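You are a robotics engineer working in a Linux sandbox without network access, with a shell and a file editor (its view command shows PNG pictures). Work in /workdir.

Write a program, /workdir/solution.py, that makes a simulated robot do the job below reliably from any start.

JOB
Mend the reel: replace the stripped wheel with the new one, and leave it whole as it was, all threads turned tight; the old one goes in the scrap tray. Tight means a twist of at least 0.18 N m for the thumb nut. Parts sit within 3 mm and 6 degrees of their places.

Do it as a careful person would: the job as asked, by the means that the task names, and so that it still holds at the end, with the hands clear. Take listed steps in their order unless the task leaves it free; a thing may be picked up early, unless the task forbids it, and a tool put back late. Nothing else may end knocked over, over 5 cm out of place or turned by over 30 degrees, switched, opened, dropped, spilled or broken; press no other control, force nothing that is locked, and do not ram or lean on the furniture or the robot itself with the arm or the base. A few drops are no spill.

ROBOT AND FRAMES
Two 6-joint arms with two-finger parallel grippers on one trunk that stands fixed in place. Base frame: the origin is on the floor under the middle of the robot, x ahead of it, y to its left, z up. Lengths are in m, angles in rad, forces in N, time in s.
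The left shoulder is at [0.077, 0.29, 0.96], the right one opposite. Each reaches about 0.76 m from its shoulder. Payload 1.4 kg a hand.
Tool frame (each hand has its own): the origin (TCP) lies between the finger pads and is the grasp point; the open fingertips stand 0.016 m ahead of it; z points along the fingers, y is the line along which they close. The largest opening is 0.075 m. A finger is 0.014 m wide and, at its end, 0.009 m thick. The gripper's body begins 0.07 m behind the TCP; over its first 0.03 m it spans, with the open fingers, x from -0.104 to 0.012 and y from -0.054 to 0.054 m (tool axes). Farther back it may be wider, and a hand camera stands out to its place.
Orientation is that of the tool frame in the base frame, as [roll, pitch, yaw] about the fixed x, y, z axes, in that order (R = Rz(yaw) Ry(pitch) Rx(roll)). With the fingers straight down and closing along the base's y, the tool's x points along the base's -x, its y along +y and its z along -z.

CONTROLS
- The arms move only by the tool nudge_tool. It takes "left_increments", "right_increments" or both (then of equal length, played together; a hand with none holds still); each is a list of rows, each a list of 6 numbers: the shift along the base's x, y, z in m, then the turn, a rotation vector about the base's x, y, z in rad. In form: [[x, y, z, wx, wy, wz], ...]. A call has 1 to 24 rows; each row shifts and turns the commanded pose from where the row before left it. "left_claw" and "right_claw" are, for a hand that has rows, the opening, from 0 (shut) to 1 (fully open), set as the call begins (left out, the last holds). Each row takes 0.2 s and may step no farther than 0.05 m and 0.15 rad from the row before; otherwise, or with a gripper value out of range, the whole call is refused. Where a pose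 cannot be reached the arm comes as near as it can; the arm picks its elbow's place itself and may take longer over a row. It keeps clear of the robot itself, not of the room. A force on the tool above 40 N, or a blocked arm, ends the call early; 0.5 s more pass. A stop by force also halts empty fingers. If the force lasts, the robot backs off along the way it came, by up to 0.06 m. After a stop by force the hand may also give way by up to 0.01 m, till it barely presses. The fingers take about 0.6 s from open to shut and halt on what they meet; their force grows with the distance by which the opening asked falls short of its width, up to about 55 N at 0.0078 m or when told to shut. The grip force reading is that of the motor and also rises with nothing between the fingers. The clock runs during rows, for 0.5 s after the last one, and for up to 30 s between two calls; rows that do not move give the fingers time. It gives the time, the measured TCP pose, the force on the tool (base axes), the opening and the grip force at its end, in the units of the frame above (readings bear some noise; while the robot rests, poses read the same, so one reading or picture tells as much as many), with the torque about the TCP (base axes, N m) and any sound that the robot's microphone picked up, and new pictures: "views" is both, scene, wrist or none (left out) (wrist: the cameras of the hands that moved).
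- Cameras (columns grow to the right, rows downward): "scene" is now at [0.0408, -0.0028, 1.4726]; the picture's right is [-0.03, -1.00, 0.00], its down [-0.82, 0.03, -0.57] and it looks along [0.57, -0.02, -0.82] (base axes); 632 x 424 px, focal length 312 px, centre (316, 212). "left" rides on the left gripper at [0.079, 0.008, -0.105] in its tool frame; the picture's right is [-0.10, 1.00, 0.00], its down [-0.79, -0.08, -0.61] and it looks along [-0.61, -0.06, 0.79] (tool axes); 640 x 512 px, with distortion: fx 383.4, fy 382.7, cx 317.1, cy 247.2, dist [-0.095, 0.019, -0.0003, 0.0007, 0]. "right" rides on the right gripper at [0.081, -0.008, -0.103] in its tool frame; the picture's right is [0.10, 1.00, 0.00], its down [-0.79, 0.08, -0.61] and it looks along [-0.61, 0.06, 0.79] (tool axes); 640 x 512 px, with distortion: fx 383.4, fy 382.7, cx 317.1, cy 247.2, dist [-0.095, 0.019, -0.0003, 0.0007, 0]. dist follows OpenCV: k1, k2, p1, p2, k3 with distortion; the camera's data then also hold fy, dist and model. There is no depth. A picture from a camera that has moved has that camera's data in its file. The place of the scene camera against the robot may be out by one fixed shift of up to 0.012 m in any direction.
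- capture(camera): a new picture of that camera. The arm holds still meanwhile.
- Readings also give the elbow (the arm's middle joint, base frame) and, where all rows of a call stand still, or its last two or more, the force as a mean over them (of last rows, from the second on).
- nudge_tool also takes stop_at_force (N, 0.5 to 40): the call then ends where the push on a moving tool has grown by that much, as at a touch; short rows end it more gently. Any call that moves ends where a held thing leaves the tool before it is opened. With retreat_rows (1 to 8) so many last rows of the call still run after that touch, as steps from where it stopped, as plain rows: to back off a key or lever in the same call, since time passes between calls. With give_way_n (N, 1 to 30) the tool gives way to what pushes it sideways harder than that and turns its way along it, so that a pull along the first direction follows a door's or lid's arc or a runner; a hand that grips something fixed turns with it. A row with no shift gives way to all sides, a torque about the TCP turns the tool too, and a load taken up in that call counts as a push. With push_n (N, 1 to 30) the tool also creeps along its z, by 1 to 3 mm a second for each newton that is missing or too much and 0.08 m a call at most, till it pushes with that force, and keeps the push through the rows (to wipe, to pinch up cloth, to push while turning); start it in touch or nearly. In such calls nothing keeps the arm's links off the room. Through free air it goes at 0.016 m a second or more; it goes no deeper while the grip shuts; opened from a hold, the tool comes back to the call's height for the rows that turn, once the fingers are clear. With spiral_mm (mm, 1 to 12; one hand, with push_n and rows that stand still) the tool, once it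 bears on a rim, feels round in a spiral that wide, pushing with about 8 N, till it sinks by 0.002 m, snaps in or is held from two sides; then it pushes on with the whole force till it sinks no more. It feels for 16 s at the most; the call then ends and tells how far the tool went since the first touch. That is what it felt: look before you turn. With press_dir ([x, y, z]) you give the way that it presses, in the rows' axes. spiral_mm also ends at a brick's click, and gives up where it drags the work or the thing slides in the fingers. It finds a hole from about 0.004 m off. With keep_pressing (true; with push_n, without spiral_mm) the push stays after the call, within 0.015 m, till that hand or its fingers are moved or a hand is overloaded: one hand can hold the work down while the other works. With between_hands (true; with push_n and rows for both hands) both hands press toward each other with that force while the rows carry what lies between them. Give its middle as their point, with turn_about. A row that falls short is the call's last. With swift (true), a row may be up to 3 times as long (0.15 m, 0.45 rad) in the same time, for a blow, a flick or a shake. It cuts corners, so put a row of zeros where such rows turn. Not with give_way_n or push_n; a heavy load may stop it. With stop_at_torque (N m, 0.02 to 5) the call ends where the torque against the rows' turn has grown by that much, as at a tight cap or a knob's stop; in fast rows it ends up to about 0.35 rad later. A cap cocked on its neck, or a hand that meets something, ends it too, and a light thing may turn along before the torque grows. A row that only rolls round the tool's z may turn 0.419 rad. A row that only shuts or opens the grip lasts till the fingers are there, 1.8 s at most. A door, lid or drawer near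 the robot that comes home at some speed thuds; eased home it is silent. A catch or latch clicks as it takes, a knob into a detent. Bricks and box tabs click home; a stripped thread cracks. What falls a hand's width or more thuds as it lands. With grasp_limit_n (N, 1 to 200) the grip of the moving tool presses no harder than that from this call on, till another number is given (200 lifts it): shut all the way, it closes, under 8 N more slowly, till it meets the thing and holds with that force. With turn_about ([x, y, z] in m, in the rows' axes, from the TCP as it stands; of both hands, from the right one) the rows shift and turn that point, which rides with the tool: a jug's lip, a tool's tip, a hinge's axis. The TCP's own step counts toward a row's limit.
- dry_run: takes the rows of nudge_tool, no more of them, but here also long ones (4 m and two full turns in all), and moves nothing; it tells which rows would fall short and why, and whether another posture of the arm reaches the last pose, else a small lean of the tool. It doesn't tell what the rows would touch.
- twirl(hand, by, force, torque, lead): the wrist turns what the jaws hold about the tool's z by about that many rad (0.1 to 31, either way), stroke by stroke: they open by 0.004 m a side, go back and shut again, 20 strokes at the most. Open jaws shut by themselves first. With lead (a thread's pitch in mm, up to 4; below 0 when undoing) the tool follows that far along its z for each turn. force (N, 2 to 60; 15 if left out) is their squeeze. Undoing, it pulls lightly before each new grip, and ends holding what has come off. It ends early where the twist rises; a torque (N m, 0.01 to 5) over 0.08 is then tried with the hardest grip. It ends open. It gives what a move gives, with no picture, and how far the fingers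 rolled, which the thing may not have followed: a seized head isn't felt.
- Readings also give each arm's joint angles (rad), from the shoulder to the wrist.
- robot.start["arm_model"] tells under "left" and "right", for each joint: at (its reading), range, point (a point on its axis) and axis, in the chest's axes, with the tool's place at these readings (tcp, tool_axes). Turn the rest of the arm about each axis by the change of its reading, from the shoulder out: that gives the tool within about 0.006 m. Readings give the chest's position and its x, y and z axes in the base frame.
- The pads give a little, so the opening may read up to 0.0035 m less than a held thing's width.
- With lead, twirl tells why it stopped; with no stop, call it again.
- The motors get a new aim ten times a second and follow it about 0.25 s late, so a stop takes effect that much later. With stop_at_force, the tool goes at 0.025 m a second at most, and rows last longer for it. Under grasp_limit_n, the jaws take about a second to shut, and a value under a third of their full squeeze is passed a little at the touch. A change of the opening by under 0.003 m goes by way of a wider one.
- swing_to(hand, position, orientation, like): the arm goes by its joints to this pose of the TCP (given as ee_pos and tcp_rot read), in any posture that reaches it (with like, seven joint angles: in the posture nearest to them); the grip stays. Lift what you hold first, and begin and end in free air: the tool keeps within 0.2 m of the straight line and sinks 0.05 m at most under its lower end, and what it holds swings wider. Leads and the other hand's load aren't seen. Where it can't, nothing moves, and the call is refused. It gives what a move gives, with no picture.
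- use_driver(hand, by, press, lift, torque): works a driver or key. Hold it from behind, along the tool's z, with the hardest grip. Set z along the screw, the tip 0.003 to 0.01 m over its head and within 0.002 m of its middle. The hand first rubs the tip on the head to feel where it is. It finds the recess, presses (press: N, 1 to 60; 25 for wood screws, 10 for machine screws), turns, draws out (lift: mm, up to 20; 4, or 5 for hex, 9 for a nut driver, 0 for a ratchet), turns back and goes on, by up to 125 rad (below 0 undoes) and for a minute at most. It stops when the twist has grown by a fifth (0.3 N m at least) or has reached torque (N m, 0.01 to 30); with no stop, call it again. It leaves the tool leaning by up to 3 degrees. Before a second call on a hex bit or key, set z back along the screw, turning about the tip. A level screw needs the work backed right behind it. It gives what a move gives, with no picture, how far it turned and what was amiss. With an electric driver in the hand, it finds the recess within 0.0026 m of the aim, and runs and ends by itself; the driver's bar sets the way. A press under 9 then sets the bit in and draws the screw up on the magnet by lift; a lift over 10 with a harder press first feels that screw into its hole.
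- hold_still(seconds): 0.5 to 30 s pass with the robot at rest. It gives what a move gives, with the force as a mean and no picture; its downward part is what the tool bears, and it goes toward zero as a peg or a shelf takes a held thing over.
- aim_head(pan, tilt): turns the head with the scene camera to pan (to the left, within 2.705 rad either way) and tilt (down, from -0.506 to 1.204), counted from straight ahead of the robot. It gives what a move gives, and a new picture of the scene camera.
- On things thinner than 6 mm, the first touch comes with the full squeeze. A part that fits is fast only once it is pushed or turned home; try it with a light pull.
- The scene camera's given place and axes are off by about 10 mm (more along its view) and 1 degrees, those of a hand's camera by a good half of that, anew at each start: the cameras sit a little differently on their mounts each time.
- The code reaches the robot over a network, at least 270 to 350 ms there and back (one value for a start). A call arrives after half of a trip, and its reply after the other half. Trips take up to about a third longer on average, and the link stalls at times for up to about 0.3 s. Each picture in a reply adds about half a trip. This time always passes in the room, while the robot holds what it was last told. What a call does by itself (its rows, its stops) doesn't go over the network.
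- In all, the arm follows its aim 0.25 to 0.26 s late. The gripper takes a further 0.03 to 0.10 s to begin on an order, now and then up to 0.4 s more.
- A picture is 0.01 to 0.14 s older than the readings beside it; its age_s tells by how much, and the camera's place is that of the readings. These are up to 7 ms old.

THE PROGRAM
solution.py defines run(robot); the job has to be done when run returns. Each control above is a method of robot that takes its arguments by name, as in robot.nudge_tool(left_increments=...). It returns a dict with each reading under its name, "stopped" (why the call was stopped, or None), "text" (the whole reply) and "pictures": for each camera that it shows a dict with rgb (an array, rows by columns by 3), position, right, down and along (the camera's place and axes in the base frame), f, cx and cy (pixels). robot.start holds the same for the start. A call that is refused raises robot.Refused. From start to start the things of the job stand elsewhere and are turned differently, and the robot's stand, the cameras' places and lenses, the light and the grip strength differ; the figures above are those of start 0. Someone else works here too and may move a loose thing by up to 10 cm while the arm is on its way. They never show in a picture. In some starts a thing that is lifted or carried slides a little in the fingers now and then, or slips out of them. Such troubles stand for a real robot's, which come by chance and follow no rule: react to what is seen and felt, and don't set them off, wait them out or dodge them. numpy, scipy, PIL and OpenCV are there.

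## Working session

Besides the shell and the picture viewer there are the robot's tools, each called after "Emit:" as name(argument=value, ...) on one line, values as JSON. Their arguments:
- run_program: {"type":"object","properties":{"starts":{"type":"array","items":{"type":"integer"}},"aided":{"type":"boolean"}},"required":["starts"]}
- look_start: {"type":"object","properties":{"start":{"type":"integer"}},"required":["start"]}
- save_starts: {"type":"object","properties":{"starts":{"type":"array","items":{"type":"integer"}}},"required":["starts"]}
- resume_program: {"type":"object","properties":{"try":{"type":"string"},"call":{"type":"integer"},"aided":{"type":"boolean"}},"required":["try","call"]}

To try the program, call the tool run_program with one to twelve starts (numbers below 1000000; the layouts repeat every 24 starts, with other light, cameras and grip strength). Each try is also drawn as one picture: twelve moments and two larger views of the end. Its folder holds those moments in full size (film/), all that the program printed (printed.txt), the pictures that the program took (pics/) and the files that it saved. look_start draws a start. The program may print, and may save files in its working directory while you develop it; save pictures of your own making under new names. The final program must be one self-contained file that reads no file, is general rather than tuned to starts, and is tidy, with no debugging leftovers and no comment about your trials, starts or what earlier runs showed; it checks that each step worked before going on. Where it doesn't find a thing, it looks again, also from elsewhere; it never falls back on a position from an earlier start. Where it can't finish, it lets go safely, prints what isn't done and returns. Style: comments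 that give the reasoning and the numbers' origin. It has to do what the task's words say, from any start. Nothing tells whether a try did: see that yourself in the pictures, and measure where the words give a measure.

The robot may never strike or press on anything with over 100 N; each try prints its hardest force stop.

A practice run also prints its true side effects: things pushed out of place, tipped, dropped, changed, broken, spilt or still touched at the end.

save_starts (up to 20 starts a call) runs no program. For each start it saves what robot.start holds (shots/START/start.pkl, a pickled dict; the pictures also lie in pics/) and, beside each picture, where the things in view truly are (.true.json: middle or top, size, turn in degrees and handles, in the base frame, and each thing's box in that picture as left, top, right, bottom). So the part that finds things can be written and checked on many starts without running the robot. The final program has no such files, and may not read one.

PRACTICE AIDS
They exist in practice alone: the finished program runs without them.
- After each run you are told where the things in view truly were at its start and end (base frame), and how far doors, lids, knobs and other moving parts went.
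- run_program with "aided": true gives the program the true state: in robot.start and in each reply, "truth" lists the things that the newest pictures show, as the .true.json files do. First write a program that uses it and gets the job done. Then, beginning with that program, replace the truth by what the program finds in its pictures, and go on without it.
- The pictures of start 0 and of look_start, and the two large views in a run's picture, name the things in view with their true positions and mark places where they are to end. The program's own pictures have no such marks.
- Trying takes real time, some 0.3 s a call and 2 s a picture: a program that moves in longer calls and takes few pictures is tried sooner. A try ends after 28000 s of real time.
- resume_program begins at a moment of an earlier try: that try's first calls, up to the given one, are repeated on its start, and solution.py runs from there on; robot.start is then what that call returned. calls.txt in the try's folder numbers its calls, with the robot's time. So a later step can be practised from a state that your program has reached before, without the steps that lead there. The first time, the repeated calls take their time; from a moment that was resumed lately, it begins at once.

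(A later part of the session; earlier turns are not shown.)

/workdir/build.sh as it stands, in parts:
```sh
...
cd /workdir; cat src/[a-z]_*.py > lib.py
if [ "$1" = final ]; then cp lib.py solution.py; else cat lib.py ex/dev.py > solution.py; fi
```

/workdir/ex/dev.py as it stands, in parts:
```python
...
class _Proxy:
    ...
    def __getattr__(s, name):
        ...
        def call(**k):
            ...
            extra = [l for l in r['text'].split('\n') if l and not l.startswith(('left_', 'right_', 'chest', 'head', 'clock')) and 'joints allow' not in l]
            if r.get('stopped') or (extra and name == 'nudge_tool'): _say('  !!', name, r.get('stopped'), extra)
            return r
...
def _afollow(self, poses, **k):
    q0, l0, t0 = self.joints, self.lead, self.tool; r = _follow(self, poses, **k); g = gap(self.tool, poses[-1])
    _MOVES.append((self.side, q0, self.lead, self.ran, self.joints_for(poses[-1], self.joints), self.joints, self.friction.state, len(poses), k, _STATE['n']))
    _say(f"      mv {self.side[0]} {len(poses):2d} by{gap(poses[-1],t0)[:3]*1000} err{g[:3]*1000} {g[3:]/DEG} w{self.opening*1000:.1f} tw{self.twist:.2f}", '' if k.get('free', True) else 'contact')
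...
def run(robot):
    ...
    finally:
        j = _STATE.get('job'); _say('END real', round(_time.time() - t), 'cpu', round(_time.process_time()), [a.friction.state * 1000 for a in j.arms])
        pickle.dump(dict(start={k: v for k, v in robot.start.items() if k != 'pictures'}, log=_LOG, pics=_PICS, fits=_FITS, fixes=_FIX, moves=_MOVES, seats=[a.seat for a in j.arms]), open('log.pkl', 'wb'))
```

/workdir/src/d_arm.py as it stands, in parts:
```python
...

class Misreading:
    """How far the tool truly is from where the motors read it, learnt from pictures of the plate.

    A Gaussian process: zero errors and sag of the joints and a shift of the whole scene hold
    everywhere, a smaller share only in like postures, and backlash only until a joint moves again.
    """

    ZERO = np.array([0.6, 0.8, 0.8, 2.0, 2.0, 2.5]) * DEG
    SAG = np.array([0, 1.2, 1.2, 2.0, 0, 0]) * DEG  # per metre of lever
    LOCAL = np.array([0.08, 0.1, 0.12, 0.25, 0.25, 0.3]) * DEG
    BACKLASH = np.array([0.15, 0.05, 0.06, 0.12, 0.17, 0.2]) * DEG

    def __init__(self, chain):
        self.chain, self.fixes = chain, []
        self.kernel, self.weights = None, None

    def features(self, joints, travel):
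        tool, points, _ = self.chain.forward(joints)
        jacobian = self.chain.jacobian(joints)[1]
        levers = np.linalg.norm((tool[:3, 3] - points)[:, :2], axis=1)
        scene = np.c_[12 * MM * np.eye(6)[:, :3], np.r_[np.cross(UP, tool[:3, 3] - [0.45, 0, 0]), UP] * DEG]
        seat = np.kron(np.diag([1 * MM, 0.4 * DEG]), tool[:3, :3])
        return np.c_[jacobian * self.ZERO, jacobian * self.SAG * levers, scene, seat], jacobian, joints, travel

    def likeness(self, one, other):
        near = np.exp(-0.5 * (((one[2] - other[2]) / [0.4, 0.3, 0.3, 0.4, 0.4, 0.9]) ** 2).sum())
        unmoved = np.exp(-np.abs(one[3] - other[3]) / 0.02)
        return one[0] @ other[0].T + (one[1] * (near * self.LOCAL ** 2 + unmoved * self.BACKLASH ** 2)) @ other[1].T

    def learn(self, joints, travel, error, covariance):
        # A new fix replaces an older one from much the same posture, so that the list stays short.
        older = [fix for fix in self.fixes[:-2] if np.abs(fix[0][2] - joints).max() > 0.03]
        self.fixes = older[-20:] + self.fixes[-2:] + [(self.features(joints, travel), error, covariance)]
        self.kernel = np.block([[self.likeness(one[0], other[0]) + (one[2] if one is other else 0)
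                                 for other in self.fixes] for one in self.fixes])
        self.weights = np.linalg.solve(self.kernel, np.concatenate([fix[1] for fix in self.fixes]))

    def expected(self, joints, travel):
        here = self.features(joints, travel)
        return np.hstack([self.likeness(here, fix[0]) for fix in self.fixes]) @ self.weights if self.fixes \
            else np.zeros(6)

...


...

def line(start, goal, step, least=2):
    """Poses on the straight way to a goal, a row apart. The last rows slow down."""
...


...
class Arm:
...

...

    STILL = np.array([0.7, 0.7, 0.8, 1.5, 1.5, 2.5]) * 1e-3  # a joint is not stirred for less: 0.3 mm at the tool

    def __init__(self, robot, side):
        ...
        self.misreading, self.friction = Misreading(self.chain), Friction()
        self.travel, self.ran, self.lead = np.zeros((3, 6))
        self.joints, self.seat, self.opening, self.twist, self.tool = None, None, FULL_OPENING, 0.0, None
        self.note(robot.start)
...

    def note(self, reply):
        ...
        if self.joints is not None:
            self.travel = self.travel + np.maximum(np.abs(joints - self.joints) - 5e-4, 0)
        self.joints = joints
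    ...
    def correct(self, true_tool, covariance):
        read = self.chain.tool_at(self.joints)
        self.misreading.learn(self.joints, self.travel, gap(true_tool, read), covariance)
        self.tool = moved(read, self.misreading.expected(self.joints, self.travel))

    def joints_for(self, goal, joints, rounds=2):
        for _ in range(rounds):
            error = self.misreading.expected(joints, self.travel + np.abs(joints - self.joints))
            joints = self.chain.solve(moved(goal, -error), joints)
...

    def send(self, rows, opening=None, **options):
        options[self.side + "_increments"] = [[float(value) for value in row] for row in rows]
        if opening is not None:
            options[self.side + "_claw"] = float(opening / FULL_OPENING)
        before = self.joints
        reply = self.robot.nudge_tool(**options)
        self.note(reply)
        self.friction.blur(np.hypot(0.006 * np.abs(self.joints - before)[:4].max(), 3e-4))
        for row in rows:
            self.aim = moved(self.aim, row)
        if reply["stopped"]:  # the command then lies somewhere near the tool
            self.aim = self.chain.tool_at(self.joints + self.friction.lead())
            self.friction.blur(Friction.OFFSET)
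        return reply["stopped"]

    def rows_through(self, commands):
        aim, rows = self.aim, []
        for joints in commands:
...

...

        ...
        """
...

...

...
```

```bash
cd /workdir && python - <<'E'
p='src/d_arm.py'; s=open(p).read()
a=s.index('class Misreading'); b=s.index('def line(start')
s=s[:a]+'''class Misreading:
    """How far the tool truly is from where the motors read it, learnt from pictures of the plate.

    A Gaussian process: zero errors, sag and backlash of the joints and a shift of the whole scene hold
    everywhere, and a smaller share only in like postures. lash tells where in its backlash each joint
    stands, from -1 to 1.
    """

    ZERO = np.array([0.6, 0.8, 0.8, 2.0, 2.0, 2.5]) * DEG
    SAG = np.array([0, 1.2, 1.2, 2.0, 0, 0]) * DEG  # per metre of lever
    LOCAL = np.array([0.06, 0.07, 0.09, 0.18, 0.18, 0.2]) * DEG
    BACKLASH = np.array([2.5, 0.5, 0.5, 0.5, 1.5, 1.5]) * 1e-3  # the arm's weight takes it up in three joints

    def __init__(self, chain):
        self.chain, self.fixes = chain, []
        self.kernel, self.weights, self.backlash = None, None, np.zeros(6)

    def features(self, joints, lash):
        tool, points, _ = self.chain.forward(joints)
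        jacobian = self.chain.jacobian(joints)[1]
        levers = np.linalg.norm((tool[:3, 3] - points)[:, :2], axis=1)
        scene = np.c_[12 * MM * np.eye(6)[:, :3], np.r_[np.cross(UP, tool[:3, 3] - [0.45, 0, 0]), UP] * DEG]
        seat = np.kron(np.diag([1 * MM, 0.4 * DEG]), tool[:3, :3])
        return (np.c_[jacobian * self.BACKLASH * lash, jacobian * self.ZERO, jacobian * self.SAG * levers,
                      scene, seat], jacobian, joints)

    def likeness(self, one, other):
        near = np.exp(-0.5 * (((one[2] - other[2]) / [0.4, 0.3, 0.3, 0.4, 0.4, 0.9]) ** 2).sum())
        return one[0] @ other[0].T + (one[1] * near * self.LOCAL ** 2) @ other[1].T

    def learn(self, joints, lash, error, covariance):
        # Of the fixes from much the same posture only the latest stay, so that the list is short.
        alike = [fix for fix in self.fixes if np.abs(fix[0][2] - joints).max() < 0.05]
        kept = [fix for fix in self.fixes if not any(fix is old for old in alike[:-3])]
        self.fixes = kept[-30:] + [(self.features(joints, lash), error, covariance)]
        self.kernel = np.block([[self.likeness(one[0], other[0]) + (one[2] if one is other else 0)
                                 for other in self.fixes] for one in self.fixes])
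        self.weights = np.linalg.solve(self.kernel, np.concatenate([fix[1] for fix in self.fixes]))
        shares = self.weights @ np.concatenate([fix[0][0][:, :6] for fix in self.fixes])
        self.backlash = self.BACKLASH * shares.clip(0, 2)

    def expected(self, joints, lash):
        if not self.fixes:
            return np.zeros(6)
        here = self.features(joints, lash)
        return np.hstack([self.likeness(here, fix[0]) for fix in self.fixes]) @ self.weights

    def doubt(self, joints, lash):
        here = self.features(joints, lash)
        if not self.fixes:
            return self.likeness(here, here)
        cross = np.hstack([self.likeness(here, fix[0]) for fix in self.fixes])
        return self.likeness(here, here) - cross @ np.linalg.solve(self.kernel, cross.T)


class Friction:
    """How far the command has to lead each joint, tracked by a Kalman filter.

    A joint moves only once its command leads it by some play, which is its friction over its stiffness.
    The filter's other six states are the error in our count of the command, which sags and drifts.
    """

    SCATTER = np.r_[[0.6 * MM] * 3, [2.5e-3] * 3]  # of the tool, from one like move to the next
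    SAG = 8e-3  # a centimetre at the tool comes to about this in the joints

    def __init__(self):
        self.play = np.array([2.5, 12, 7.5, 3.7, 3.7, 4]) * 1e-3  # typical, in rad
        self.covariance = np.diag(np.r_[[self.SAG] * 6, 0.4 * self.play] ** 2)

    def lose_count(self):
        self.covariance[:6, :6] += np.eye(6) * self.SAG ** 2

    def drift(self, way, jacobian):
        shift, angle = np.linalg.norm(way[:3]), np.linalg.norm(way[3:])
        sigma = np.linalg.pinv(jacobian) * np.repeat([0.3 * MM + 0.003 * shift, 5e-4 + 0.001 * angle], 3)
        self.covariance[:6, :6] += sigma @ sigma.T

    def learn(self, ways, lead, jacobian):
        """Takes in the lead of the joints that ran; gives by how much the command was miscounted."""
        used = ways != 0
        scatter = np.linalg.pinv(jacobian) * self.SCATTER
        noise = (scatter @ scatter.T + 1e-6 * np.eye(6))[np.ix_(used, used)]
        slopes = np.c_[np.eye(6), np.diag(ways)][used]
        gain = self.covariance @ slopes.T @ np.linalg.inv(slopes @ self.covariance @ slopes.T + noise)
        change = gain @ (lead - ways * self.play)[used]
        self.play = np.maximum(self.play + change[6:], 5e-4)
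        self.covariance = self.covariance - gain @ slopes @ self.covariance
        return change[:6]


'''+s[b:]
s=s.replace("        self.travel, self.ran, self.lead = np.zeros((3, 6))\n","        self.lash = np.zeros(6)\n")
s=s.replace("self.travel = self.travel + np.maximum(np.abs(joints - self.joints) - 5e-4, 0)","self.lash = (self.lash - (joints - self.joints) / self.LASH).clip(-1, 1)")
s=s.replace("self.travel + np.abs(joints - self.joints)","self.lash").replace("self.travel","self.lash")
s=s.replace('''    STILL = np.array''','''    LASH = 2.5e-3  # half of the backlash of the first joint, the only one where it counts for much
    STILL = np.array''')
a=s.index('    def send(self'); b=s.index('    def run(self')
s=s[:a]+'''    def send(self, rows, opening=None, **options):
        options[self.side + "_increments"] = [[float(value) for value in row] for row in rows]
        if opening is not None:
            options[self.side + "_claw"] = float(opening / FULL_OPENING)
        before = self.tool
        reply = self.robot.nudge_tool(**options)
        self.note(reply)
        self.friction.drift(gap(self.tool, before), self.chain.jacobian(self.joints)[1])
        for row in rows:
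            self.aim = moved(self.aim, row)
        if reply["stopped"]:  # the robot then takes the measured pose for its command
            self.aim = self.chain.tool_at(self.joints)
            self.friction.lose_count()
        return reply["stopped"]

    def rows_through(self, commands):
        aim, rows = self.aim, []
        for joints in commands:
            row = gap(self.chain.tool_at(joints), aim)
            parts = int(max(np.linalg.norm(row[:3]) / 0.048, np.linalg.norm(row[3:]) / 0.149)) + 1
            rows += [row / parts] * parts
            aim = moved(aim, row)
        return rows + [np.zeros(6)]

    def follow(self, poses, free=True, **options):
        """Runs through poses; gives why the robot stopped on the way, if it did.

        Only a move in free air tells about the friction: in touch with something, a lead is a force.
        """
        joints = anchor = turned_at = self.joints
        ways, commands = np.zeros(6), []
        for goal in poses:
            joints = self.joints_for(goal, joints)
            if self.chain.slack(joints) < 0:
                raise Trouble(f"the {self.side} arm cannot reach {goal[:3, 3].round(3)}")
            change = joints - anchor
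            turns = (np.abs(change) > self.STILL) & (ways * change <= 0)
            ways, turned_at = np.where(turns, np.sign(change), ways), np.where(turns, anchor, turned_at)
            anchor = np.where(ways * change > 0, joints, anchor)
            take_up = np.abs(ways) * (ways + self.lash) * self.misreading.backlash
            commands.append(anchor + take_up + ways * self.friction.play)
        rows = self.rows_through(commands)
        for first in range(0, len(rows), 24):
            stopped = self.send(rows[first:first + 24], **options)
            if stopped:
                return stopped
        ran = ways * (self.joints - turned_at)
        if (ran > 2 * self.LASH).any():
            self.lash = np.where(ran > 2 * self.LASH, -ways, self.lash)
            self.tool = self.true_tool()
        if free:
            telling = np.maximum(ran, ways * (anchor + take_up - turned_at)) > 1.2e-3
            miscount = self.friction.learn(ways * telling, commands[-1] - self.joints,
                                           self.chain.jacobian(self.joints)[1])
            self.aim = self.chain.tool_at(commands[-1] - miscount)
        return None

'''+s[b:]
s=s.replace('''        self.tool = moved(self.chain.tool_at(joints), self.misreading.expected(joints, self.lash))
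''','''        self.tool = self.true_tool()

    def true_tool(self):
        return moved(self.chain.tool_at(self.joints), self.misreading.expected(self.joints, self.lash))
''')
s=s.replace('''        read = self.chain.tool_at(self.joints)
        self.misreading.learn(self.joints, self.lash, gap(true_tool, read), covariance)
        self.tool = moved(read, self.misreading.expected(self.joints, self.lash))
''','''        self.misreading.learn(self.joints, self.lash, gap(true_tool, self.chain.tool_at(self.joints)), covariance)
        self.tool = self.true_tool()
''')
s=s.replace("self.rows_through([self.joints + self.friction.lead()])","self.rows_through([self.joints])")
s=s.replace("if (ran > 2 * self.LASH).any():\n            self.lash = np.where(ran > 2 * self.LASH, -ways, self.lash)\n            self.tool = self.true_tool()","self.lash = np.where(ran > 2 * self.LASH, -ways, self.lash)\n        self.tool = self.true_tool()")
open(p,'w').write(s)

p='ex/dev.py'; s=open(p).read()
s=s.replace("q0, l0, t0 = self.joints, self.lead, self.tool;","q0, t0 = self.joints, self.tool;")
s=s.replace("(self.side, q0, self.lead, self.ran, self.joints_for(poses[-1], self.joints), self.joints, self.friction.state,","(self.side, q0, self.aim, self.lash, self.joints_for(poses[-1], self.joints), self.joints, np.r_[self.misreading.backlash, self.friction.play],")
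s=s.replace("[a.friction.state * 1000 for a in j.arms]","[np.r_[a.misreading.backlash, a.friction.play] * 1000 for a in j.arms]")
s=s.replace("_say('  !!', name, r.get('stopped'), extra)","_say('  !!', name, r.get('stopped'), [e for e in extra if e != r.get('stopped')])")
open(p,'w').write(s)
E
awk '/remove_nut/{f=1} /mount thumb/{f=0} f' runs/018_start5/printed.txt | grep -v "plate ok" | cut -c1-190 | awk 'NR<30 || NR>150' | grep -v "fit lid   .*3[89]\.[0-9][0-9 ]\] tilt"
```

```text
[   9   28.6] remove_nut
[   9   28.6] unscrew
[   9   28.6] plan_strokes
[   9   28.6]   plan_strokes -> (right, 0.407, 1.396)
[   9   28.6] come_over_post right 0.407 0.262 0.044
[   9   28.6] get_bearings right
[  10   32.9]       mv r 15 by[ 148.37  226.12 -131.55] err[-0.71 -0.85  1.61] [ 0.21 -0.2  -0.4 ] w75.1 tw-0.03 
[  12   34.6]   come_over_post -> View
[  12   34.6]     fit thumb nut      ok  n56 sh0.73 st1.5 at[ 0.25 -0.12 61.48] tilt[ 0.26 -0.25] d[ 0.   -0.03 -4.27]  T[ 390. -170.  809.] y-90 t0
[  13   37.1]       mv r  3 by[ 1.01  2.36 -1.56] err[ 0.82 -0.68  0.76] [ 0.06 -0.2   0.01] w44.2 tw0.00 
[  14   39.0]       mv r  4 by[ -0.82   0.68 -29.78] err[1.4  1.33 1.38] [ 0.01 -0.23  0.25] w44.2 tw0.01 
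[  15   40.8]       mv r  3 by[0.03 0.01 0.01] err[-0.35 -0.44 -1.03] [-0.18  0.43  0.2 ] w44.2 tw-0.01 
[  17   45.2]       mv r 13 by[ 2.74 -1.44 -0.02] err[ 2.37  0.   -0.02] [-0.1  -0.29  0.06] w44.2 tw-0.02 
[  18   45.2] grip_nut right -0.989 -0.001
[  19   51.7]       mv r 23 by[-5.68  1.85 -1.25] err[-0.39  0.56 -0.42] [ 0.28 -0.14  0.42] w44.2 tw0.07 
[  20   51.7]     fit thumb nut      ok  n64 sh0.84 st0.3 at[-0.05 -0.27 61.68] tilt[-0.05  0.15] d[-0.07 -0.02  0.2 ]  T[ 390. -170.  809.] y-90 t0
[  21   54.2]       mv r  3 by[-0.01 -0.92 -0.8 ] err[-0.36 -0.42 -1.36] [-0.03  0.26  0.02] w44.2 tw0.05 
[  22   55.9]       mv r  3 by[0.36 0.42 1.36] err[-0.22  0.04 -1.09] [0.13 0.21 0.09] w44.2 tw-0.02 
[  22   55.9] close_on right thumb nut [ 402. -153.  816.] [ 0.  0. -0.]
[  23   58.4]   grip_nut -> -0.000
[  23   58.4] turn_nut right 1.803
[  24   64.3]       mv r 23 by[ 1.91 -4.77 -0.45] err[ 0.77 -0.7   0.85] [-0.16 -0.1  -0.2 ] w26.4 tw-0.06 contact
[  24   64.3]   turn_nut -> (2.786, None)
[  26   67.2] grip_nut right -0.989 0.000
[  27   73.0]       mv r 23 by[-2.85  5.39  2.7 ] err[ 0.31 -0.54 -0.95] [0.09 0.03 0.24] w44.5 tw0.05 
[  28   73.0]     fit thumb nut      ok  n66 sh0.87 st0.5 at[ 0.42 -0.91 62.24] tilt[-0.05  0.14] d[-0.11 -0.09 -0.  ]  T[ 390. -171.  810.] y70 t0
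[ 117  312.7]       mv r  3 by[-0.16  0.1  -2.11] err[-0.39 -0.69 -1.09] [ 0.02 -0.39  0.06] w44.1 tw0.10 
[ 118  314.4]       mv r  3 by[0.39 0.69 1.09] err[-1.26 -1.32 -1.03] [0.04 0.03 0.  ] w44.1 tw0.01 
[ 119  316.1]       mv r  3 by[1.26 1.32 1.03] err[-0.99 -0.85 -0.93] [ 0.06 -0.   -0.02] w44.1 tw0.06 
[ 120  317.8]       mv r  3 by[0.99 0.85 0.93] err[-0.62 -0.32 -0.76] [ 0.11 -0.12  0.02] w44.1 tw0.02 
[ 120  317.8] close_on right thumb nut [ 402. -154.  823.] [ 0.  0. -0.]
[ 121  320.3]   grip_nut -> 0.007
[ 121  320.3] turn_nut right 1.803
[ 122  326.2]       mv r 23 by[ 1.8  -4.15 -0.45] err[ 0.28 -0.33  0.97] [ 0.01 -0.03 -0.25] w26.2 tw-0.07 contact
[ 122  326.2]   turn_nut -> (2.783, None)
[ 124  329.2] grip_nut right -0.989 0.007
[ 125  335.1]       mv r 23 by[-2.32  4.78  1.91] err[ 0.   -0.58 -1.12] [-0.04 -0.09  0.12] w44.0 tw0.05 
[ 126  335.1]     fit thumb nut      ok  n70 sh0.92 st0.2 at[-0.42 -1.16 69.3 ] tilt[-0.49 -0.14] d[-0.02 -0.04  0.13]  T[ 390. -171.  817.] y-176 t0
[ 126  335.1] close_on right thumb nut [ 402. -154.  823.] [ 0.  0. -0.]
[ 127  338.4]   grip_nut -> 0.007
[ 127  338.4] turn_nut right 1.803
[ 128  344.3]       mv r 23 by[ 1.7  -3.61 -0.44] err[ 0.43 -1.03  0.79] [-0.23 -0.3   0.01] w26.4 tw-0.04 contact
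[ 128  344.3]   turn_nut -> (2.796, None)
[ 130  347.2] grip_nut right -0.989 0.008
[ 131  353.2]       mv r 23 by[-2.61  5.39  1.63] err[ 1.11 -1.25 -0.29] [ 0.23 -0.45  0.35] w44.3 tw0.03 
[ 132  353.2]     fit lid            ok  n89 sh0.88 st0.2 at[-0.32 -1.14 39.  ] tilt[-0.01 -0.01] d[ 0.07 -0.02  0.  ]  T[ 390. -171.  790.] y-87 t0
[ 132  353.2]     fit thumb nut      ok  n64 sh0.84 st0.8 at[-0.45 -1.28 69.89] tilt[-0.3  -0.52] d[-0.13 -0.14  0.04]  T[ 390. -172.  817.] y-16 t0
[ 133  355.9]       mv r  3 by[-0.91  1.37 -1.01] err[ 0.41 -0.85  0.67] [ 0.32 -0.3   0.05] w44.3 tw0.08 
[ 134  357.6]       mv r  3 by[-0.41  0.85 -0.67] err[ 0.62 -0.93  0.65] [ 0.12 -0.41 -0.03] w44.3 tw0.05 
[ 135  359.3]       mv r  3 by[-0.62  0.93 -0.65] err[-0.48 -1.09 -1.19] [-0.07  0.1   0.04] w44.3 tw0.04 
[ 136  361.0]       mv r  3 by[0.48 1.09 1.19] err[-0.05 -1.19 -0.31] [-0.02 -0.01  0.06] w44.3 tw0.00 
[ 136  361.0] close_on right thumb nut [ 402. -154.  824.] [ 0.  0. -0.]
[ 137  363.5]   grip_nut -> 0.008
[ 137  363.5] turn_nut right 1.803
[ 138  369.4]       mv r 23 by[ 1.16 -3.87 -0.44] err[ 0.31 -0.89 -0.32] [ 0.   -0.43 -0.11] w26.0 tw-0.02 contact
[ 138  369.4]   turn_nut -> (2.796, None)
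[ 140  372.4] grip_nut right -0.989 0.008
[ 141  378.2]       mv r 23 by[-2.16  5.17  2.11] err[-0.79 -0.91 -0.46] [0.24 0.12 0.09] w43.9 tw0.00 
[ 142  378.2]     fit thumb nut      ok  n68 sh0.89 st0.6 at[-0.38 -1.18 69.75] tilt[-0.37 -0.75] d[-0.08 -0.13 -0.25]  T[ 390. -172.  817.] y144 t0
[ 143  380.8]       mv r  3 by[ 0.67  1.06 -1.32] err[ 1.49 -0.57  0.76] [ 0.03 -0.23 -0.13] w43.9 tw0.04 
[ 144  382.5]       mv r  3 by[-1.49  0.57 -0.76] err[-0.38 -0.91 -0.35] [-0.04  0.03 -0.08] w43.9 tw0.04 
[ 145  384.3]       mv r  3 by[0.38 0.91 0.35] err[ 0.08 -0.54 -0.26] [-0.05 -0.06 -0.05] w43.9 tw-0.01 
[ 145  384.3] close_on right thumb nut [ 402. -154.  824.] [ 0.  0. -0.]
[ 146  386.8]   grip_nut -> 0.008
[ 146  386.8] turn_nut right 1.803
[ 147  392.7]       mv r 23 by[ 1.26 -4.11 -0.44] err[ 0.61 -0.85  0.32] [-0.14 -0.4   0.11] w26.5 tw-0.04 contact
[ 147  392.7]   turn_nut -> (2.794, None)
[ 148  394.4]       mv r  3 by[0. 0. 4.] err[-0.14 -0.32 -1.61] [-0.12  0.21 -0.04] w26.5 tw-0.04 
[ 149  394.4] draw_off right
[ 150  396.9]       mv r  3 by[0.  0.  5.4] err[-0.61 -0.1  -3.46] [-0.04  0.15  0.03] w26.5 tw-0.02 
[ 151  398.9]       mv r  4 by[0.61 0.1  8.86] err[-1.18 -0.31 -0.46] [-0.08  0.27  0.04] w26.5 tw0.03 
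[ 152  400.6]       mv r  3 by[1.18 0.31 5.85] err[-2.   -0.66 -1.99] [-0.1   0.38 -0.01] w26.5 tw0.00 
[ 153  402.3]       mv r  3 by[2.   0.66 7.39] err[-1.32 -0.73 -1.62] [-0.16  0.34 -0.03] w26.5 tw-0.04 
[ 154  402.3]     fit thumb nut      ok  n46 sh0.90 st0.4 at[-1.52 -2.73 91.4 ] tilt[0.13 0.53] d[ 0.05  0.15 -0.06]  T[ 388. -172.  839.] y-55 t1
[ 154  402.3]   unscrew -> right
[ 154  402.3] set_on_bench right [400. -28. 754.] 0.675
[ 155  407.2]       mv r 14 by[ -2.8  127.94 -51.42] err[0.16 0.02 1.01] [ 0.29 -0.26 -0.13] w26.5 tw0.07 
[ 156  407.2]     fit thumb nut      ok  n49 sh0.96 st0.3 at[ -1.26 122.92  40.83] tilt[0.05 0.02] d[ 0.05 -0.   -0.05]  T[390. -47. 788.] y-120 t0
[ 157  410.2]       mv r  5 by[ -0.99   1.68 -33.83] err[-0.81 -1.5  -0.19] [-0.02 -0.    0.17] w26.5 tw0.00 
[ 157  410.2] lower [398. -29. 775.]
[ 158  411.9]       mv r  3 by[ 0.81  1.5  -4.  ] err[ 0.36  1.14 -0.1 ] [ 0.21 -0.17 -0.09] w26.5 tw0.02 contact
[ 159  413.7]       mv r  3 by[-0.36 -1.14 -3.5 ] err[ 0.64 -0.2   1.39] [ 0.17 -0.16 -0.03] w26.5 tw-0.03 contact
[ 160  415.4]       mv r  3 by[-0.64  0.2  -3.5 ] err[0.02 0.9  3.59] [ 0.18 -0.15 -0.  ] w26.5 tw0.02 contact
[ 161  417.2]       mv r  3 by[-0.02 -0.9  -5.5 ] err[ 1.   -0.56  5.33] [ 0.18 -0.13 -0.19] w26.5 tw-0.06 contact
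[ 161  417.2]   lower -> 0.001
[ 164  422.7]       mv r  7 by[ 0.  0. 20.] err[-0.85 -0.42 -1.07] [-0.1   0.06  0.01] w43.9 tw-0.01 
[ 165  425.3]       mv r  7 by[ 0.85  0.42 21.07] err[-0.67 -1.25 -1.24] [-0.14  0.18 -0.03] w43.9 tw-0.02 
[ 165  425.3] remove_lid
[ 165  425.3] look_over_bench
[ 166  430.4]       mv r 19 by[-148.73 -349.49  185.04] err[ 2.01 -3.78  1.07] [-0.2   0.06  0.17] w43.9 tw-0.04 
[ 167  431.8] take_from_post right lid 0.405 0.262
[ 167  431.8] come_over_post right 0.405 0.262 0.042
[ 167  431.8] get_bearings right
[ 168  436.4]       mv r 15 by[ 147.37  229.17 -132.75] err[-3.48 -0.31  0.45] [ 0.2   0.31 -0.19] w43.9 tw-0.01 
[ 169  436.4]   come_over_post -> View
[ 170  439.1]       mv r  3 by[ 3.66  0.25 -0.66] err[0.92 0.48 0.15] [ 0.05  0.02 -0.02] w43.9 tw0.00 
[ 171  441.5]       mv r  6 by[ -0.92  -0.48 -41.77] err[0.63 1.01 0.09] [0.04 0.05 0.03] w43.9 tw0.05 
[ 173  444.2]       mv r  3 by[-0.75 -1.12 -6.53] err[-0.09  0.16  0.31] [ 0.11 -0.05  0.03] w43.9 tw0.00 
[ 173  444.2] close_on right lid [ 402. -154.  793.] [ 0.  0. -0.]
[ 174  446.6] draw_off right
[ 175  448.4]       mv r  3 by[0.   0.   6.92] err[-0.12  0.47  0.38] [0.01 0.1  0.03] w25.0 tw0.04 
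[ 176  450.1]       mv r  3 by[ 0.12 -0.47  6.53] err[-0.31  0.05 -0.89] [-0.03  0.22  0.  ] w25.0 tw0.00 
[ 177  451.9]       mv r  3 by[ 0.31 -0.05  7.81] err[0.04 0.97 0.45] [0.01 0.14 0.11] w25.0 tw0.03 
[ 178  453.6]       mv r  3 by[-0.04 -0.97  6.46] err[-0.1   0.57  0.05] [0.   0.14 0.02] w25.0 tw0.01 
[ 179  455.3]       mv r  3 by[ 0.1  -0.57  6.87] err[-0.23  0.36  1.21] [ 0.04 -0.16 -0.01] w25.0 tw0.01 
[ 180  457.0]       mv r  3 by[ 0.23 -0.36  5.7 ] err[-0.61  0.09 -0.17] [ 0.06 -0.17 -0.02] w25.0 tw0.03 
[ 181  458.8]       mv r  3 by[ 0.61 -0.09  7.08] err[-0.85 -0.21 -0.2 ] [ 0.08 -0.13 -0.04] w25.0 tw0.00 
[ 182  458.8]     fit lid            ok  n101 sh0.93 st0.2 at[-1.15 -0.8  86.83] tilt[-0.02 -0.15] d[ 0.06 -0.02 -0.03]  T[ 388. -171.  838.] y-88 t0
[ 182  458.8]     fit case           ok  n37 sh0.97 st0.2 at[-0.46 -0.89  0.01] tilt[ 0. -0.] d[-0.2   0.3   0.01]  T[ 400. -171.  785.] y-89 t0
[ 182  458.8] set_on_bench right [328. -16. 754.] 0.815
[ 183  463.8]       mv r 14 by[-72.23 136.24 -46.82] err[-2.85 -1.14 -0.83] [-0.07  0.16 -0.4 ] w25.0 tw0.01 
[ 185  466.7]       mv r  5 by[  1.79   2.35 -32.14] err[-1.7   1.15  0.53] [-0.04 -0.11  0.15] w25.0 tw-0.02 
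[ 185  466.7] lower [325. -19. 781.]
[ 186  468.4]       mv r  3 by[ 1.7  -1.15 -4.  ] err[-0.29  0.99 -0.12] [0.09 0.01 0.25] w25.0 tw-0.04 contact
[ 187  470.1]       mv r  3 by[ 0.29 -0.99 -3.5 ] err[-0.07  0.43  1.21] [ 0.1  -0.18  0.11] w25.0 tw-0.03 contact
[ 188  471.9]       mv r  3 by[ 0.07 -0.43 -3.5 ] err[-0.09  0.71  3.38] [ 0.17 -0.15  0.13] w25.0 tw0.00 contact
[ 189  473.6]       mv r  3 by[ 0.09 -0.71 -5.5 ] err[-0.02  0.58  5.29] [ 0.21 -0.09  0.13] w25.0 tw-0.02 contact
[ 189  473.6]   lower -> 0.001
[ 192  479.1]       mv r  7 by[ 0.  0. 20.] err[1.26 1.25 0.56] [ 0.22 -0.24  0.09] w41.9 tw-0.01 
[ 193  481.4]       mv r  6 by[-1.26 -1.25 19.44] err[-0.21  0.29  0.01] [ 0.21 -0.21  0.11] w41.9 tw-0.01 
[ 193  481.4] scrap_old_wheel
[ 193  481.4] seek scrap tray function
[ 193  481.4] look_over_bench 0
[ 194  486.5]       mv r 19 by[ -75.22 -363.64  177.85] err[ 2.51 -2.76 -0.01] [-0.05  0.01  0.39] w41.9 tw-0.02 
[ 195  487.9]     tray n64 sh1.00 d[-5.59 -0.32  0.02]
[ 195  487.9]   seek -> [513.  38. 754.]
[ 195  487.9] take_from_post right stripped wheel 0.405 0.262
[ 195  487.9] come_over_post right 0.405 0.262 0.040
[ 195  487.9] get_bearings right
[ 196  492.6]       mv r 15 by[ 147.    228.3  -131.67] err[-1.89 -0.02  2.84] [ 0.23  0.25 -0.29] w41.9 tw-0.06 
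[ 197  492.6]     fit case           ok  n95 sh0.84 st0.5 at[-0.47 -0.82  0.07] tilt[-0.02 -0.01] d[-0.01  0.07  0.07]  T[ 400. -171.  785.] y-89 t0
[ 197  492.6]   come_over_post -> View
[ 197  492.6]     fit stripped wheel ok  n77 sh0.68 st0.9 at[-0.51 -0.88 17.62] tilt[-0.41 -0.71] d[-0.03 -0.06 -0.38]  T[ 389. -171.  770.] y-88 t0
[ 198  495.4]       mv r  3 by[ 1.51 -0.08 -2.85] err[-0.86 -0.24 -1.08] [0.07 0.05 0.05] w41.9 tw-0.02 
[ 199  498.2]       mv r  8 by[  0.86   0.24 -62.3 ] err[-0.16  0.21  0.2 ] [ 0.08 -0.03  0.07] w41.9 tw-0.06 
[ 200  498.2]     fit case           ok  n72 sh0.77 st0.4 at[-0.42 -0.83  0.06] tilt[0.01 0.  ] d[ 0.05 -0.01  0.06]  T[ 400. -171.  785.] y-89 t0
[ 200  498.2]     fit stripped wheel ok  n55 sh0.57 st1.1 at[-0.42 -0.89 17.71] tilt[-1.01 -1.1 ] d[-0.   -0.06  0.09]  T[ 389. -171.  770.] y-88 t0
[ 201  501.0]       mv r  3 by[ 0.07 -0.53 -6.05] err[-0.51  0.18 -0.67] [ 0.07  0.11 -0.08] w41.9 tw0.01 
[ 201  501.0] close_on right stripped wheel [ 402. -153.  772.] [-0.  0.  0.]
[ 202  503.5] draw_off right
[ 203  505.2]       mv r  3 by[0.   0.   6.37] err[ 0.21  0.91 -0.71] [-0.01  0.1   0.12] w22.1 tw0.00 
[ 204  506.9]       mv r  3 by[-0.21 -0.91  7.08] err[1.72 0.35 0.67] [ 0.27 -0.56 -0.07] w22.1 tw0.01 
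[ 205  508.6]       mv r  3 by[-1.72 -0.35  5.7 ] err[ 0.45  0.77 -0.07] [ 0.19 -0.45  0.2 ] w22.1 tw-0.01 
[ 206  510.3]       mv r  3 by[-0.45 -0.77  6.44] err[ 0.18  0.04 -0.26] [ 0.21 -0.48  0.1 ] w22.1 tw-0.02 
[ 207  512.0]       mv r  3 by[-0.18 -0.04  6.62] err[0.2  0.19 0.69] [ 0.1  -0.11  0.15] w22.1 tw0.00 
[ 208  513.8]       mv r  3 by[-0.2  -0.19  5.68] err[-0.3   0.07  0.47] [ 0.12 -0.15 -0.07] w22.1 tw0.05 
[ 209  515.5]       mv r  3 by[ 0.3  -0.07  5.9 ] err[-1.32  0.38 -0.36] [0.05 0.04 0.04] w22.1 tw0.02 
[ 210  517.2]       mv r  3 by[ 1.32 -0.38  6.73] err[-0.95 -0.19 -0.09] [ 0.05  0.07 -0.02] w22.1 tw0.01 
[ 211  518.9]       mv r  3 by[0.95 0.19 6.46] err[-1.55  0.08 -1.04] [0.04 0.07 0.03] w22.1 tw0.02 
[ 212  520.6]       mv r  3 by[ 1.55 -0.08  7.41] err[-0.32 -0.17 -0.09] [ 0.04  0.07 -0.03] w22.1 tw0.02 
[ 213  522.4]       mv r  3 by[0.32 0.17 6.45] err[-0.4   0.02 -0.45] [ 0.08 -0.   -0.02] w22.1 tw-0.04 
[ 214  522.4]     fit stripped wheel ok  n46 sh0.53 st1.4 at[-0.78 -0.82 86.92] tilt[-0.6   0.01] d[ 0.22 -0.36 -0.2 ]  T[ 389. -170.  840.] y-87 t0
[ 214  522.4]     fit case           ok  n50 sh0.94 st0.4 at[-0.73 -0.44  0.04] tilt[-0.01 -0.  ] d[-0.31  0.39  0.04]  T[ 400. -170.  785.] y-89 t0
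[ 214  522.4] set_in_tray right [513.  38. 754.] 0.262
[ 215  528.4]       mv r 18 by[100.46 181.12 -42.34] err[-4.21  1.27  1.43] [-0.04  0.16  0.12] w22.1 tw-0.03 
[ 216  528.4]     fit stripped wheel ok  n47 sh0.55 st0.7 at[ 95.05 182.4   46.05] tilt[-0.83 -0.47] d[ 0.22 -0.15 -0.16]  T[486.  11. 797.] y-74 t0
[ 216  528.4]     tray n48 sh1.00 d[-4.96 -0.98  4.72]
[ 217  531.1]       mv r  3 by[-0.75 -2.25  3.29] err[-0.15 -0.61 -5.47] [-0.12  0.23 -0.07] w22.1 tw0.00 
[ 218  533.1]       mv r  4 by[  0.15   0.61 -27.53] err[-0.25  1.55  3.76] [ 0.4  -0.51  0.07] w22.1 tw0.02 
[ 218  533.1] lower [494.  26. 790.]
[ 219  534.8]       mv r  3 by[ 0.25 -1.55 -4.  ] err[-0.09 -0.51  2.43] [ 0.21 -0.24 -0.07] w22.1 tw-0.08 contact
[ 220  536.5]       mv r  3 by[ 0.09  0.51 -4.  ] err[-0.08  0.8   4.06] [ 0.35 -0.39  0.02] w22.1 tw-0.02 contact
[ 221  538.3]       mv r  3 by[ 0.08 -0.8  -5.5 ] err[-0.93 -0.59  0.67] [-0.01  0.    0.02] w22.1 tw-0.01 contact
[ 222  540.0]       mv r  3 by[ 0.93  0.59 -4.  ] err[2.   2.5  3.04] [ 0.5  -0.79 -0.03] w22.1 tw0.02 contact
[ 223  542.0]       mv r  4 by[-2.  -2.5 -5.5] err[1.97 0.77 4.11] [ 0.41 -0.48 -0.07] w22.1 tw0.00 contact
[ 223  542.0]   lower -> 0.002
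[ 226  547.6]       mv r  7 by[ 0.  0. 20.] err[-0.88 -0.63 -2.23] [0.01 0.05 0.05] w34.1 tw0.01 
[ 227  550.2]       mv r  7 by[ 0.88  0.63 22.23] err[-0.71 -0.83 -0.23] [-0.04  0.12  0.04] w34.1 tw0.00 
[ 227  550.2] mount new wheel
[ 227  550.2] seek new wheel function
[ 227  550.2] look_over_bench 0
[ 228  556.0]       mv r 23 by[-243.73 -406.    171.61] err[ 2.76 -5.11  0.29] [-0.16 -0.26  0.28] w34.1 tw-0.06 
[ 229  557.4]   seek -> [ 397. -299.  754.]
[ 229  557.4] come_over_post right 0.407 0.262 0.075
[ 229  557.4] get_bearings right
[ 230  562.0]       mv r 15 by[ 146.49  231.09 -131.97] err[-2.18  2.03  1.79] [ 0.14  0.36 -0.13] w34.1 tw-0.05 
[ 232  564.0]     fit case           ok  n96 sh0.85 st0.4 at[-0.77 -0.36  0.04] tilt[-0.03 -0.  ] d[-0.04  0.08  0.04]  T[ 400. -170.  785.] y-89 t0
[ 232  564.0]   come_over_post -> View
[ 232  564.0] take_from_bench right new wheel [ 397. -299.  754.] 0.003 0.262
[ 232  564.0] get_bearings right
[ 233  567.7]       mv r  9 by[  -2.72 -147.33  -48.93] err[ 3.59 -0.89  0.34] [ 0.04 -0.14  0.15] w74.9 tw-0.03 
[ 235  569.2]     fit new wheel      ok  n105 sh0.82 st0.8 at[  -4.42 -149.78    1.35] tilt[-0.29 -0.08] d[ 0.35 -3.07  1.35]  T[ 386. -320.  752.] y152 t0
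[ 236  572.2]       mv r  4 by[ -3.23  -4.27 -19.15] err[ 1.59 -1.16 -1.32] [-0.05  0.03 -0.03] w74.9 tw-0.06 
[ 237  572.2]     fit new wheel      ok  n112 sh0.89 st0.5 at[  -4.12 -149.77    0.87] tilt[-0.66 -0.26] d[0.31 0.01 0.87]  T[ 386. -320.  752.] y152 t0
[ 239  578.1]       mv r  3 by[ -0.75   1.51 -11.54] err[ 0.17 -0.1  -0.87] [0.04 0.2  0.03] w40.4 tw0.02 
[ 240  578.1]     fit new wheel      ok  n100 sh0.83 st0.3 at[  -3.71 -149.59    0.37] tilt[-0.61 -0.06] d[0.4  0.19 0.37]  T[ 386. -320.  752.] y152 t0
[ 241  581.3]       mv r  3 by[ 0.13  0.92 -5.54] err[-0.44 -0.09 -0.77] [-0.09  0.05  0.21] w40.4 tw0.04 
[ 241  581.3] close_on right new wheel [ 399. -302.  755.] [-0.  0.  0.]
[ 243  586.1]       mv r  5 by[ 0.  0. 12.] err[ 1.32 -0.19  0.79] [ 0.04  0.07 -0.01] w22.5 tw0.01 
[ 244  586.1]     fit new wheel      ok  n66 sh0.78 st0.5 at[  -2.68 -149.94   12.8 ] tilt[-0.45 -0.35] d[-0.   -0.01 -0.18]  T[ 387. -320.  765.] y152 t0
[ 245  590.1]       mv r  9 by[ 0.  0. 28.] err[-0.02 -0.17  1.14] [ 0.02  0.09 -0.01] w22.5 tw-0.03 
[ 245  590.1] set_on_post right 0.407
[ 246  594.1]       mv r 14 by[  2.38 148.43  45.1 ] err[-2.67 -1.53 -0.62] [ 0.03  0.2  -0.28] w22.0 tw0.05 
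[ 247  594.1]     fit new wheel      ok  n42 sh0.49 st1.4 at[-3.96 -1.94 86.22] tilt[ 0.76 -0.13] d[-0.5  0.1 -0.3]  T[ 388. -171.  837.] y169 t3
[ 247  594.1]     fit new wheel      ok  n76 sh0.90 st0.7 at[-3.43 -2.05 85.14] tilt[3.02 1.16] d[ 0.03 -0.01 -1.38] WIDE T[ 388. -171.  837.] y169 t3
[ 247  594.1]     fit case           ok  n48 sh0.98 st0.3 at[-0.8  -0.31  0.04] tilt[-0. -0.] d[-0.04  0.05  0.04]  T[ 400. -170.  785.] y-89 t0
[ 248  597.8]       mv r  3 by[ 1.07  1.72 -1.89] err[-1.28  0.05  1.91] [ 0.33 -0.14  0.17] w22.0 tw0.08 
[ 249  599.5]       mv r  3 by[ 1.28 -0.05 -5.91] err[-1.46 -0.42 -0.89] [ 0.21 -0.23  0.16] w22.0 tw0.02 
[ 250  601.2]       mv r  3 by[1.46 0.42 0.89] err[-1.86 -0.54 -1.66] [ 0.01  0.44 -0.  ] w22.0 tw0.03 
[ 251  603.0]       mv r  3 by[1.86 0.54 1.66] err[-0.15 -0.01  0.72] [ 0.05 -0.06  0.03] w22.0 tw-0.03 
[ 252  603.0]     fit new wheel      ok  n70 sh0.83 st0.6 at[-1.24 -0.42 80.16] tilt[0.02 0.17] d[-0.11  0.02  0.04]  T[ 389. -170.  832.] y163 t0
[ 252  603.0]     fit case           ok  n50 sh1.00 st0.3 at[-0.69 -0.42  0.04] tilt[-0.   -0.01] d[ 0.11 -0.11  0.04]  T[ 400. -170.  785.] y-89 t0
[ 252  603.0] lower [ 397. -154.  798.] 0.007
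[ 253  606.0]       mv r  4 by[ 0.54 -0.07 -7.  ] err[-1.15 -0.46 -0.31] [-0.05 -0.03 -0.02] w22.0 tw0.02 contact
[ 254  608.1]       mv r  4 by[ 1.15  0.46 -7.  ] err[-0.97 -0.29 -0.2 ] [-0.03 -0.09 -0.01] w22.0 tw0.02 contact
[ 255  610.0]       mv r  4 by[ 0.97  0.29 -7.  ] err[-0.42 -0.52  0.03] [-0.04 -0.06 -0.04] w22.0 tw-0.01 contact
[ 256  612.0]       mv r  4 by[ 0.42  0.52 -7.  ] err[-0.74 -0.45 -0.14] [-0.06 -0.02 -0.03] w22.0 tw-0.04 contact
[ 257  613.9]       mv r  4 by[ 0.74  0.45 -7.  ] err[ 0.02 -0.46 -0.13] [-0.06 -0.01 -0.05] w22.0 tw-0.04 contact
[ 258  615.8]       mv r  4 by[-0.02  0.46 -7.  ] err[-0.31  0.19  0.06] [-0.03 -0.03 -0.05] w22.0 tw0.00 contact
[ 259  617.7]       mv r  4 by[ 0.31 -0.19 -7.  ] err[ 0.26 -0.66  0.46] [-0.04 -0.01 -0.14] w22.0 tw-0.02 contact
[ 260  619.6]       mv r  4 by[-0.26  0.66 -7.  ] err[0.36 0.55 0.56] [-0.05  0.01 -0.05] w22.0 tw0.00 contact
[ 261  621.6]       mv r  4 by[-0.36 -0.55 -6.5 ] err[0.7  0.05 0.59] [-0.   -0.11 -0.16] w22.0 tw-0.01 contact
[ 262  623.4]       mv r  3 by[-0.7  -0.05 -3.5 ] err[0.64 0.27 2.86] [-0.   -0.11 -0.08] w22.0 tw-0.01 contact
[ 263  625.1]       mv r  3 by[-0.64 -0.27 -5.5 ] err[0.53 0.4  5.42] [-0.01 -0.13 -0.06] w22.0 tw-0.03 contact
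[ 263  625.1]   lower -> -0.000
[ 263  625.1] leave_post right new wheel
[ 266  630.6]       mv r  7 by[ 0.   0.  23.1] err[1.73 1.35 1.83] [ 0.25 -0.5   0.14] w40.1 tw0.02 
[ 267  633.2]       mv r  7 by[-1.73 -1.35 21.27] err[0.44 0.4  0.89] [ 0.16 -0.24  0.04] w40.1 tw0.00 
[ 268  635.9]       mv r  7 by[-0.44 -0.4  22.21] err[-1.28 -0.18  0.04] [ 0.06 -0.11  0.09] w40.1 tw0.00 
[ 269  635.9]     fit case           ok  n97 sh0.86 st0.8 at[0.25 0.36 0.07] tilt[-0.03 -0.01] d[0.94 0.77 0.07]  T[ 401. -170.  785.] y-90 t0
[ 269  635.9]     fit new wheel      ok  n98 sh0.88 st0.4 at[ 0.25  0.43 18.  ] tilt[-0.03 -0.28] d[-0.01  0.08 -0.  ]  T[ 390. -169.  770.] y162 t0
[ 269  635.9] mount lid
[ 269  635.9] seek lid function
[ 269  635.9] look_over_bench 0
[ 270  641.1]       mv r 15 by[-147.29 -226.45  131.92] err[ 1.24 -1.57 -2.67] [-0.09  0.58  0.3 ] w40.1 tw-0.07 
[ 271  642.5]   seek -> [328. -16. 754.]
[ 271  642.5] come_over_post right 0.408 0.262 0.075
[ 271  642.5] get_bearings right
[ 272  647.1]       mv r 15 by[ 149.    228.34 -129.01] err[-0.96  0.26  2.61] [ 0.44  0.03 -0.4 ] w40.1 tw0.02 
[ 274  648.8]     fit case           ok  n92 sh0.81 st0.4 at[0.28 0.38 0.05] tilt[-0.02 -0.01] d[0.02 0.03 0.05]  T[ 401. -170.  785.] y-90 t0
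[ 274  648.8]   come_over_post -> View
[ 274  648.8] take_from_bench right lid [328. -16. 754.] 0.815 0.262
[ 274  648.8] get_bearings right
[ 275  652.6]       mv r  9 by[-74.88 135.15 -50.22] err[-0.6   0.08  0.88] [-0.06 -0.24 -0.09] w75.3 tw0.04 
[ 277  654.1]     fit lid            ok  n132 sh0.86 st0.4 at[-75.71 137.91   0.78] tilt[ 0.28 -0.1 ] d[-1.35  0.99  0.78]  T[315. -32. 751.] y-64 t0
[ 278  657.0]       mv r  4 by[ -1.01   1.06 -19.9 ] err[-1.43 -0.38  0.82] [0.09 0.1  0.18] w75.3 tw-0.02 
[ 279  657.0]     fit lid            ok  n136 sh0.89 st0.3 at[-75.71 137.92   0.87] tilt[ 0.31 -0.24] d[0.   0.01 0.87]  T[315. -32. 751.] y-64 t0
[ 281  663.4]       mv r  3 by[  2.27   1.16 -12.33] err[-0.95 -0.55 -1.12] [ 0.03 -0.04  0.08] w42.0 tw0.01 
[ 282  663.4]     fit lid            ok  n120 sh0.85 st0.2 at[-75.5  138.     0.61] tilt[ 0.26 -0.22] d[0.21 0.08 0.61]  T[315. -32. 751.] y-64 t0
[ 283  667.1]       mv r  3 by[ 1.49  0.57 -4.91] err[0.55 1.64 0.55] [ 0.27 -0.25  0.05] w42.0 tw0.02 
[ 284  668.8]       mv r  3 by[-0.55 -1.64 -0.55] err[-1.21 -0.   -0.53] [-0.19  0.1   0.12] w42.0 tw0.04 
[ 285  670.5]       mv r  3 by[1.21 0.   0.53] err[-0.31  0.95  0.32] [ 0.07 -0.02  0.1 ] w42.0 tw0.04 
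[ 286  672.2]       mv r  3 by[ 0.31 -0.95 -0.32] err[-1.6  -0.85 -1.52] [-0.07  0.12  0.04] w42.0 tw0.01 
[ 286  672.2] close_on right lid [327. -15. 755.] [ 0.  0. -0.]
[ 288  676.9]       mv r  5 by[ 0.  0. 12.] err[-0.49 -0.37  0.3 ] [-0.16  0.13  0.01] w25.2 tw0.02 
[ 289  676.9]     fit lid            ok  n108 sh0.97 st1.2 at[-76.65 137.73  13.21] tilt[ 0.3  -0.09] d[0.15 0.11 0.6 ]  T[314. -32. 764.] y-64 t0
[ 290  680.6]       mv r  9 by[ 0.  0. 28.] err[-0.85 -0.68 -0.32] [ 0.   -0.02  0.12] w25.2 tw0.03 
[ 290  680.6] set_on_post right 0.408
[ 291  685.3]       mv r 17 by[  76.69 -135.18   45.59] err[ 1.06  1.03 -0.53] [-0.17  0.25  0.29] w24.9 tw-0.05 
[ 292  685.3]     fit lid            ok  n98 sh0.89 st0.8 at[ 1.06  2.41 85.33] tilt[0.08 0.26] d[ 0.44  0.13 -0.19]  T[ 391. -167.  837.] y-84 t0
[ 292  685.3]     fit case           ok  n39 sh1.00 st0.2 at[0.33 0.15 0.02] tilt[ 0. -0.] d[ 0.05 -0.24  0.02]  T[ 401. -170.  785.] y-90 t0
[ 293  687.8]       mv r  3 by[-0.79 -2.35 -1.84] err[1.8  0.83 1.54] [ 0.16 -0.29 -0.09] w24.9 tw0.03 
[ 294  689.6]       mv r  3 by[-1.8  -0.83 -5.54] err[ 1.17  1.03 -0.92] [ 0.03  0.05 -0.06] w24.9 tw0.05 
[ 295  691.5]       mv r  3 by[-1.17 -1.03  0.92] err[0.2  0.05 1.32] [ 0.14  0.04 -0.21] w24.9 tw0.07 
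[ 296  693.3]       mv r  3 by[-0.2  -0.05 -1.32] err[0.29 0.4  0.16] [-0.06 -0.05  0.2 ] w24.9 tw-0.02 
[ 297  695.0]       mv r  3 by[-0.29 -0.4  -0.16] err[-0.39 -0.69  0.68] [-0.07  0.21  0.01] w24.9 tw-0.05 
[ 298  695.0]     fit lid            ok  n95 sh0.86 st0.8 at[-0.33 -0.03 79.88] tilt[0.2  0.08] d[ 0.44  0.12 -0.2 ]  T[ 389. -170.  831.] y-84 t0
[ 298  695.0]     fit case           ok  n35 sh0.97 st0.1 at[0.32 0.27 0.01] tilt[ 0. -0.] d[-0.01  0.12  0.01]  T[ 401. -170.  785.] y-90 t0
[ 299  697.6]       mv r  3 by[ 0.55  0.27 -0.4 ] err[-0.56  0.17  0.26] [-0.03  0.18 -0.03] w24.9 tw0.06 
[ 300  699.4]       mv r  3 by[ 0.56 -0.17 -0.26] err[-0.63 -0.02  0.16] [-0.03  0.18 -0.04] w24.9 tw-0.02 
[ 301  701.1]       mv r  3 by[ 0.63  0.02 -0.16] err[-0.51  0.7  -0.31] [0.03 0.04 0.03] w24.9 tw0.02 
[ 302  702.9]       mv r  3 by[ 0.51 -0.7   0.31] err[-0.34  0.02  0.33] [-0.01  0.14 -0.13] w24.9 tw0.01 
[ 303  702.9]     fit lid            ok  n95 sh0.86 st0.8 at[-0.07  0.2  79.81] tilt[0.13 0.02] d[ 0.46  0.13 -0.21]  T[ 390. -170.  831.] y-84 t0
[ 303  702.9]     fit case           ok  n33 sh0.92 st0.1 at[0.3  0.25 0.02] tilt[0. 0.] d[-0.02 -0.01  0.02]  T[ 401. -170.  785.] y-90 t0
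[ 303  702.9] lower [ 398. -154.  820.] 0.007
[ 304  705.7]       mv r  4 by[ 0.31  0.04 -7.  ] err[-0.33  0.37  0.33] [-0.03  0.13 -0.04] w24.9 tw0.01 contact
[ 305  707.6]       mv r  4 by[ 0.33 -0.37 -7.  ] err[-0.35 -0.14 -0.05] [-0.05  0.22 -0.15] w24.9 tw0.01 contact
[ 306  709.6]       mv r  4 by[ 0.35  0.14 -7.  ] err[0.35 0.68 0.65] [-0.06  0.2  -0.05] w24.9 tw-0.03 contact
[ 307  711.5]       mv r  4 by[-0.35 -0.68 -7.  ] err[ 0.11 -0.06 -0.27] [-0.06  0.21 -0.14] w24.9 tw-0.02 contact
[ 308  713.4]       mv r  4 by[-0.11  0.06 -7.  ] err[ 0.33 -0.25  0.02] [ 0.05  0.23 -0.22] w24.9 tw-0.05 contact
[ 309  715.4]       mv r  4 by[-0.33  0.25 -6.48] err[ 0.05  0.5  -0.04] [-0.04  0.11  0.02] w24.9 tw-0.04 contact
[ 310  717.1]       mv r  3 by[-0.05 -0.5  -3.5 ] err[ 0.36 -0.06  3.31] [-0.04  0.12 -0.09] w24.9 tw0.01 contact
[ 311  718.8]       mv r  3 by[-0.36  0.06 -5.5 ] err[0.31 0.25 5.35] [-0.04  0.12 -0.07] w24.9 tw0.01 contact
[ 311  718.8]   lower -> -0.000
[ 311  718.8] leave_post right lid
[ 314  724.4]       mv r  7 by[ 0.    0.   23.98] err[ 1.08 -0.02  0.56] [ 0.08  0.02 -0.08] w42.0 tw0.02 
[ 315  727.0]       mv r  7 by[-1.08  0.02 23.42] err[-0.22 -0.1   0.62] [0.08 0.12 0.03] w42.0 tw0.00 
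```

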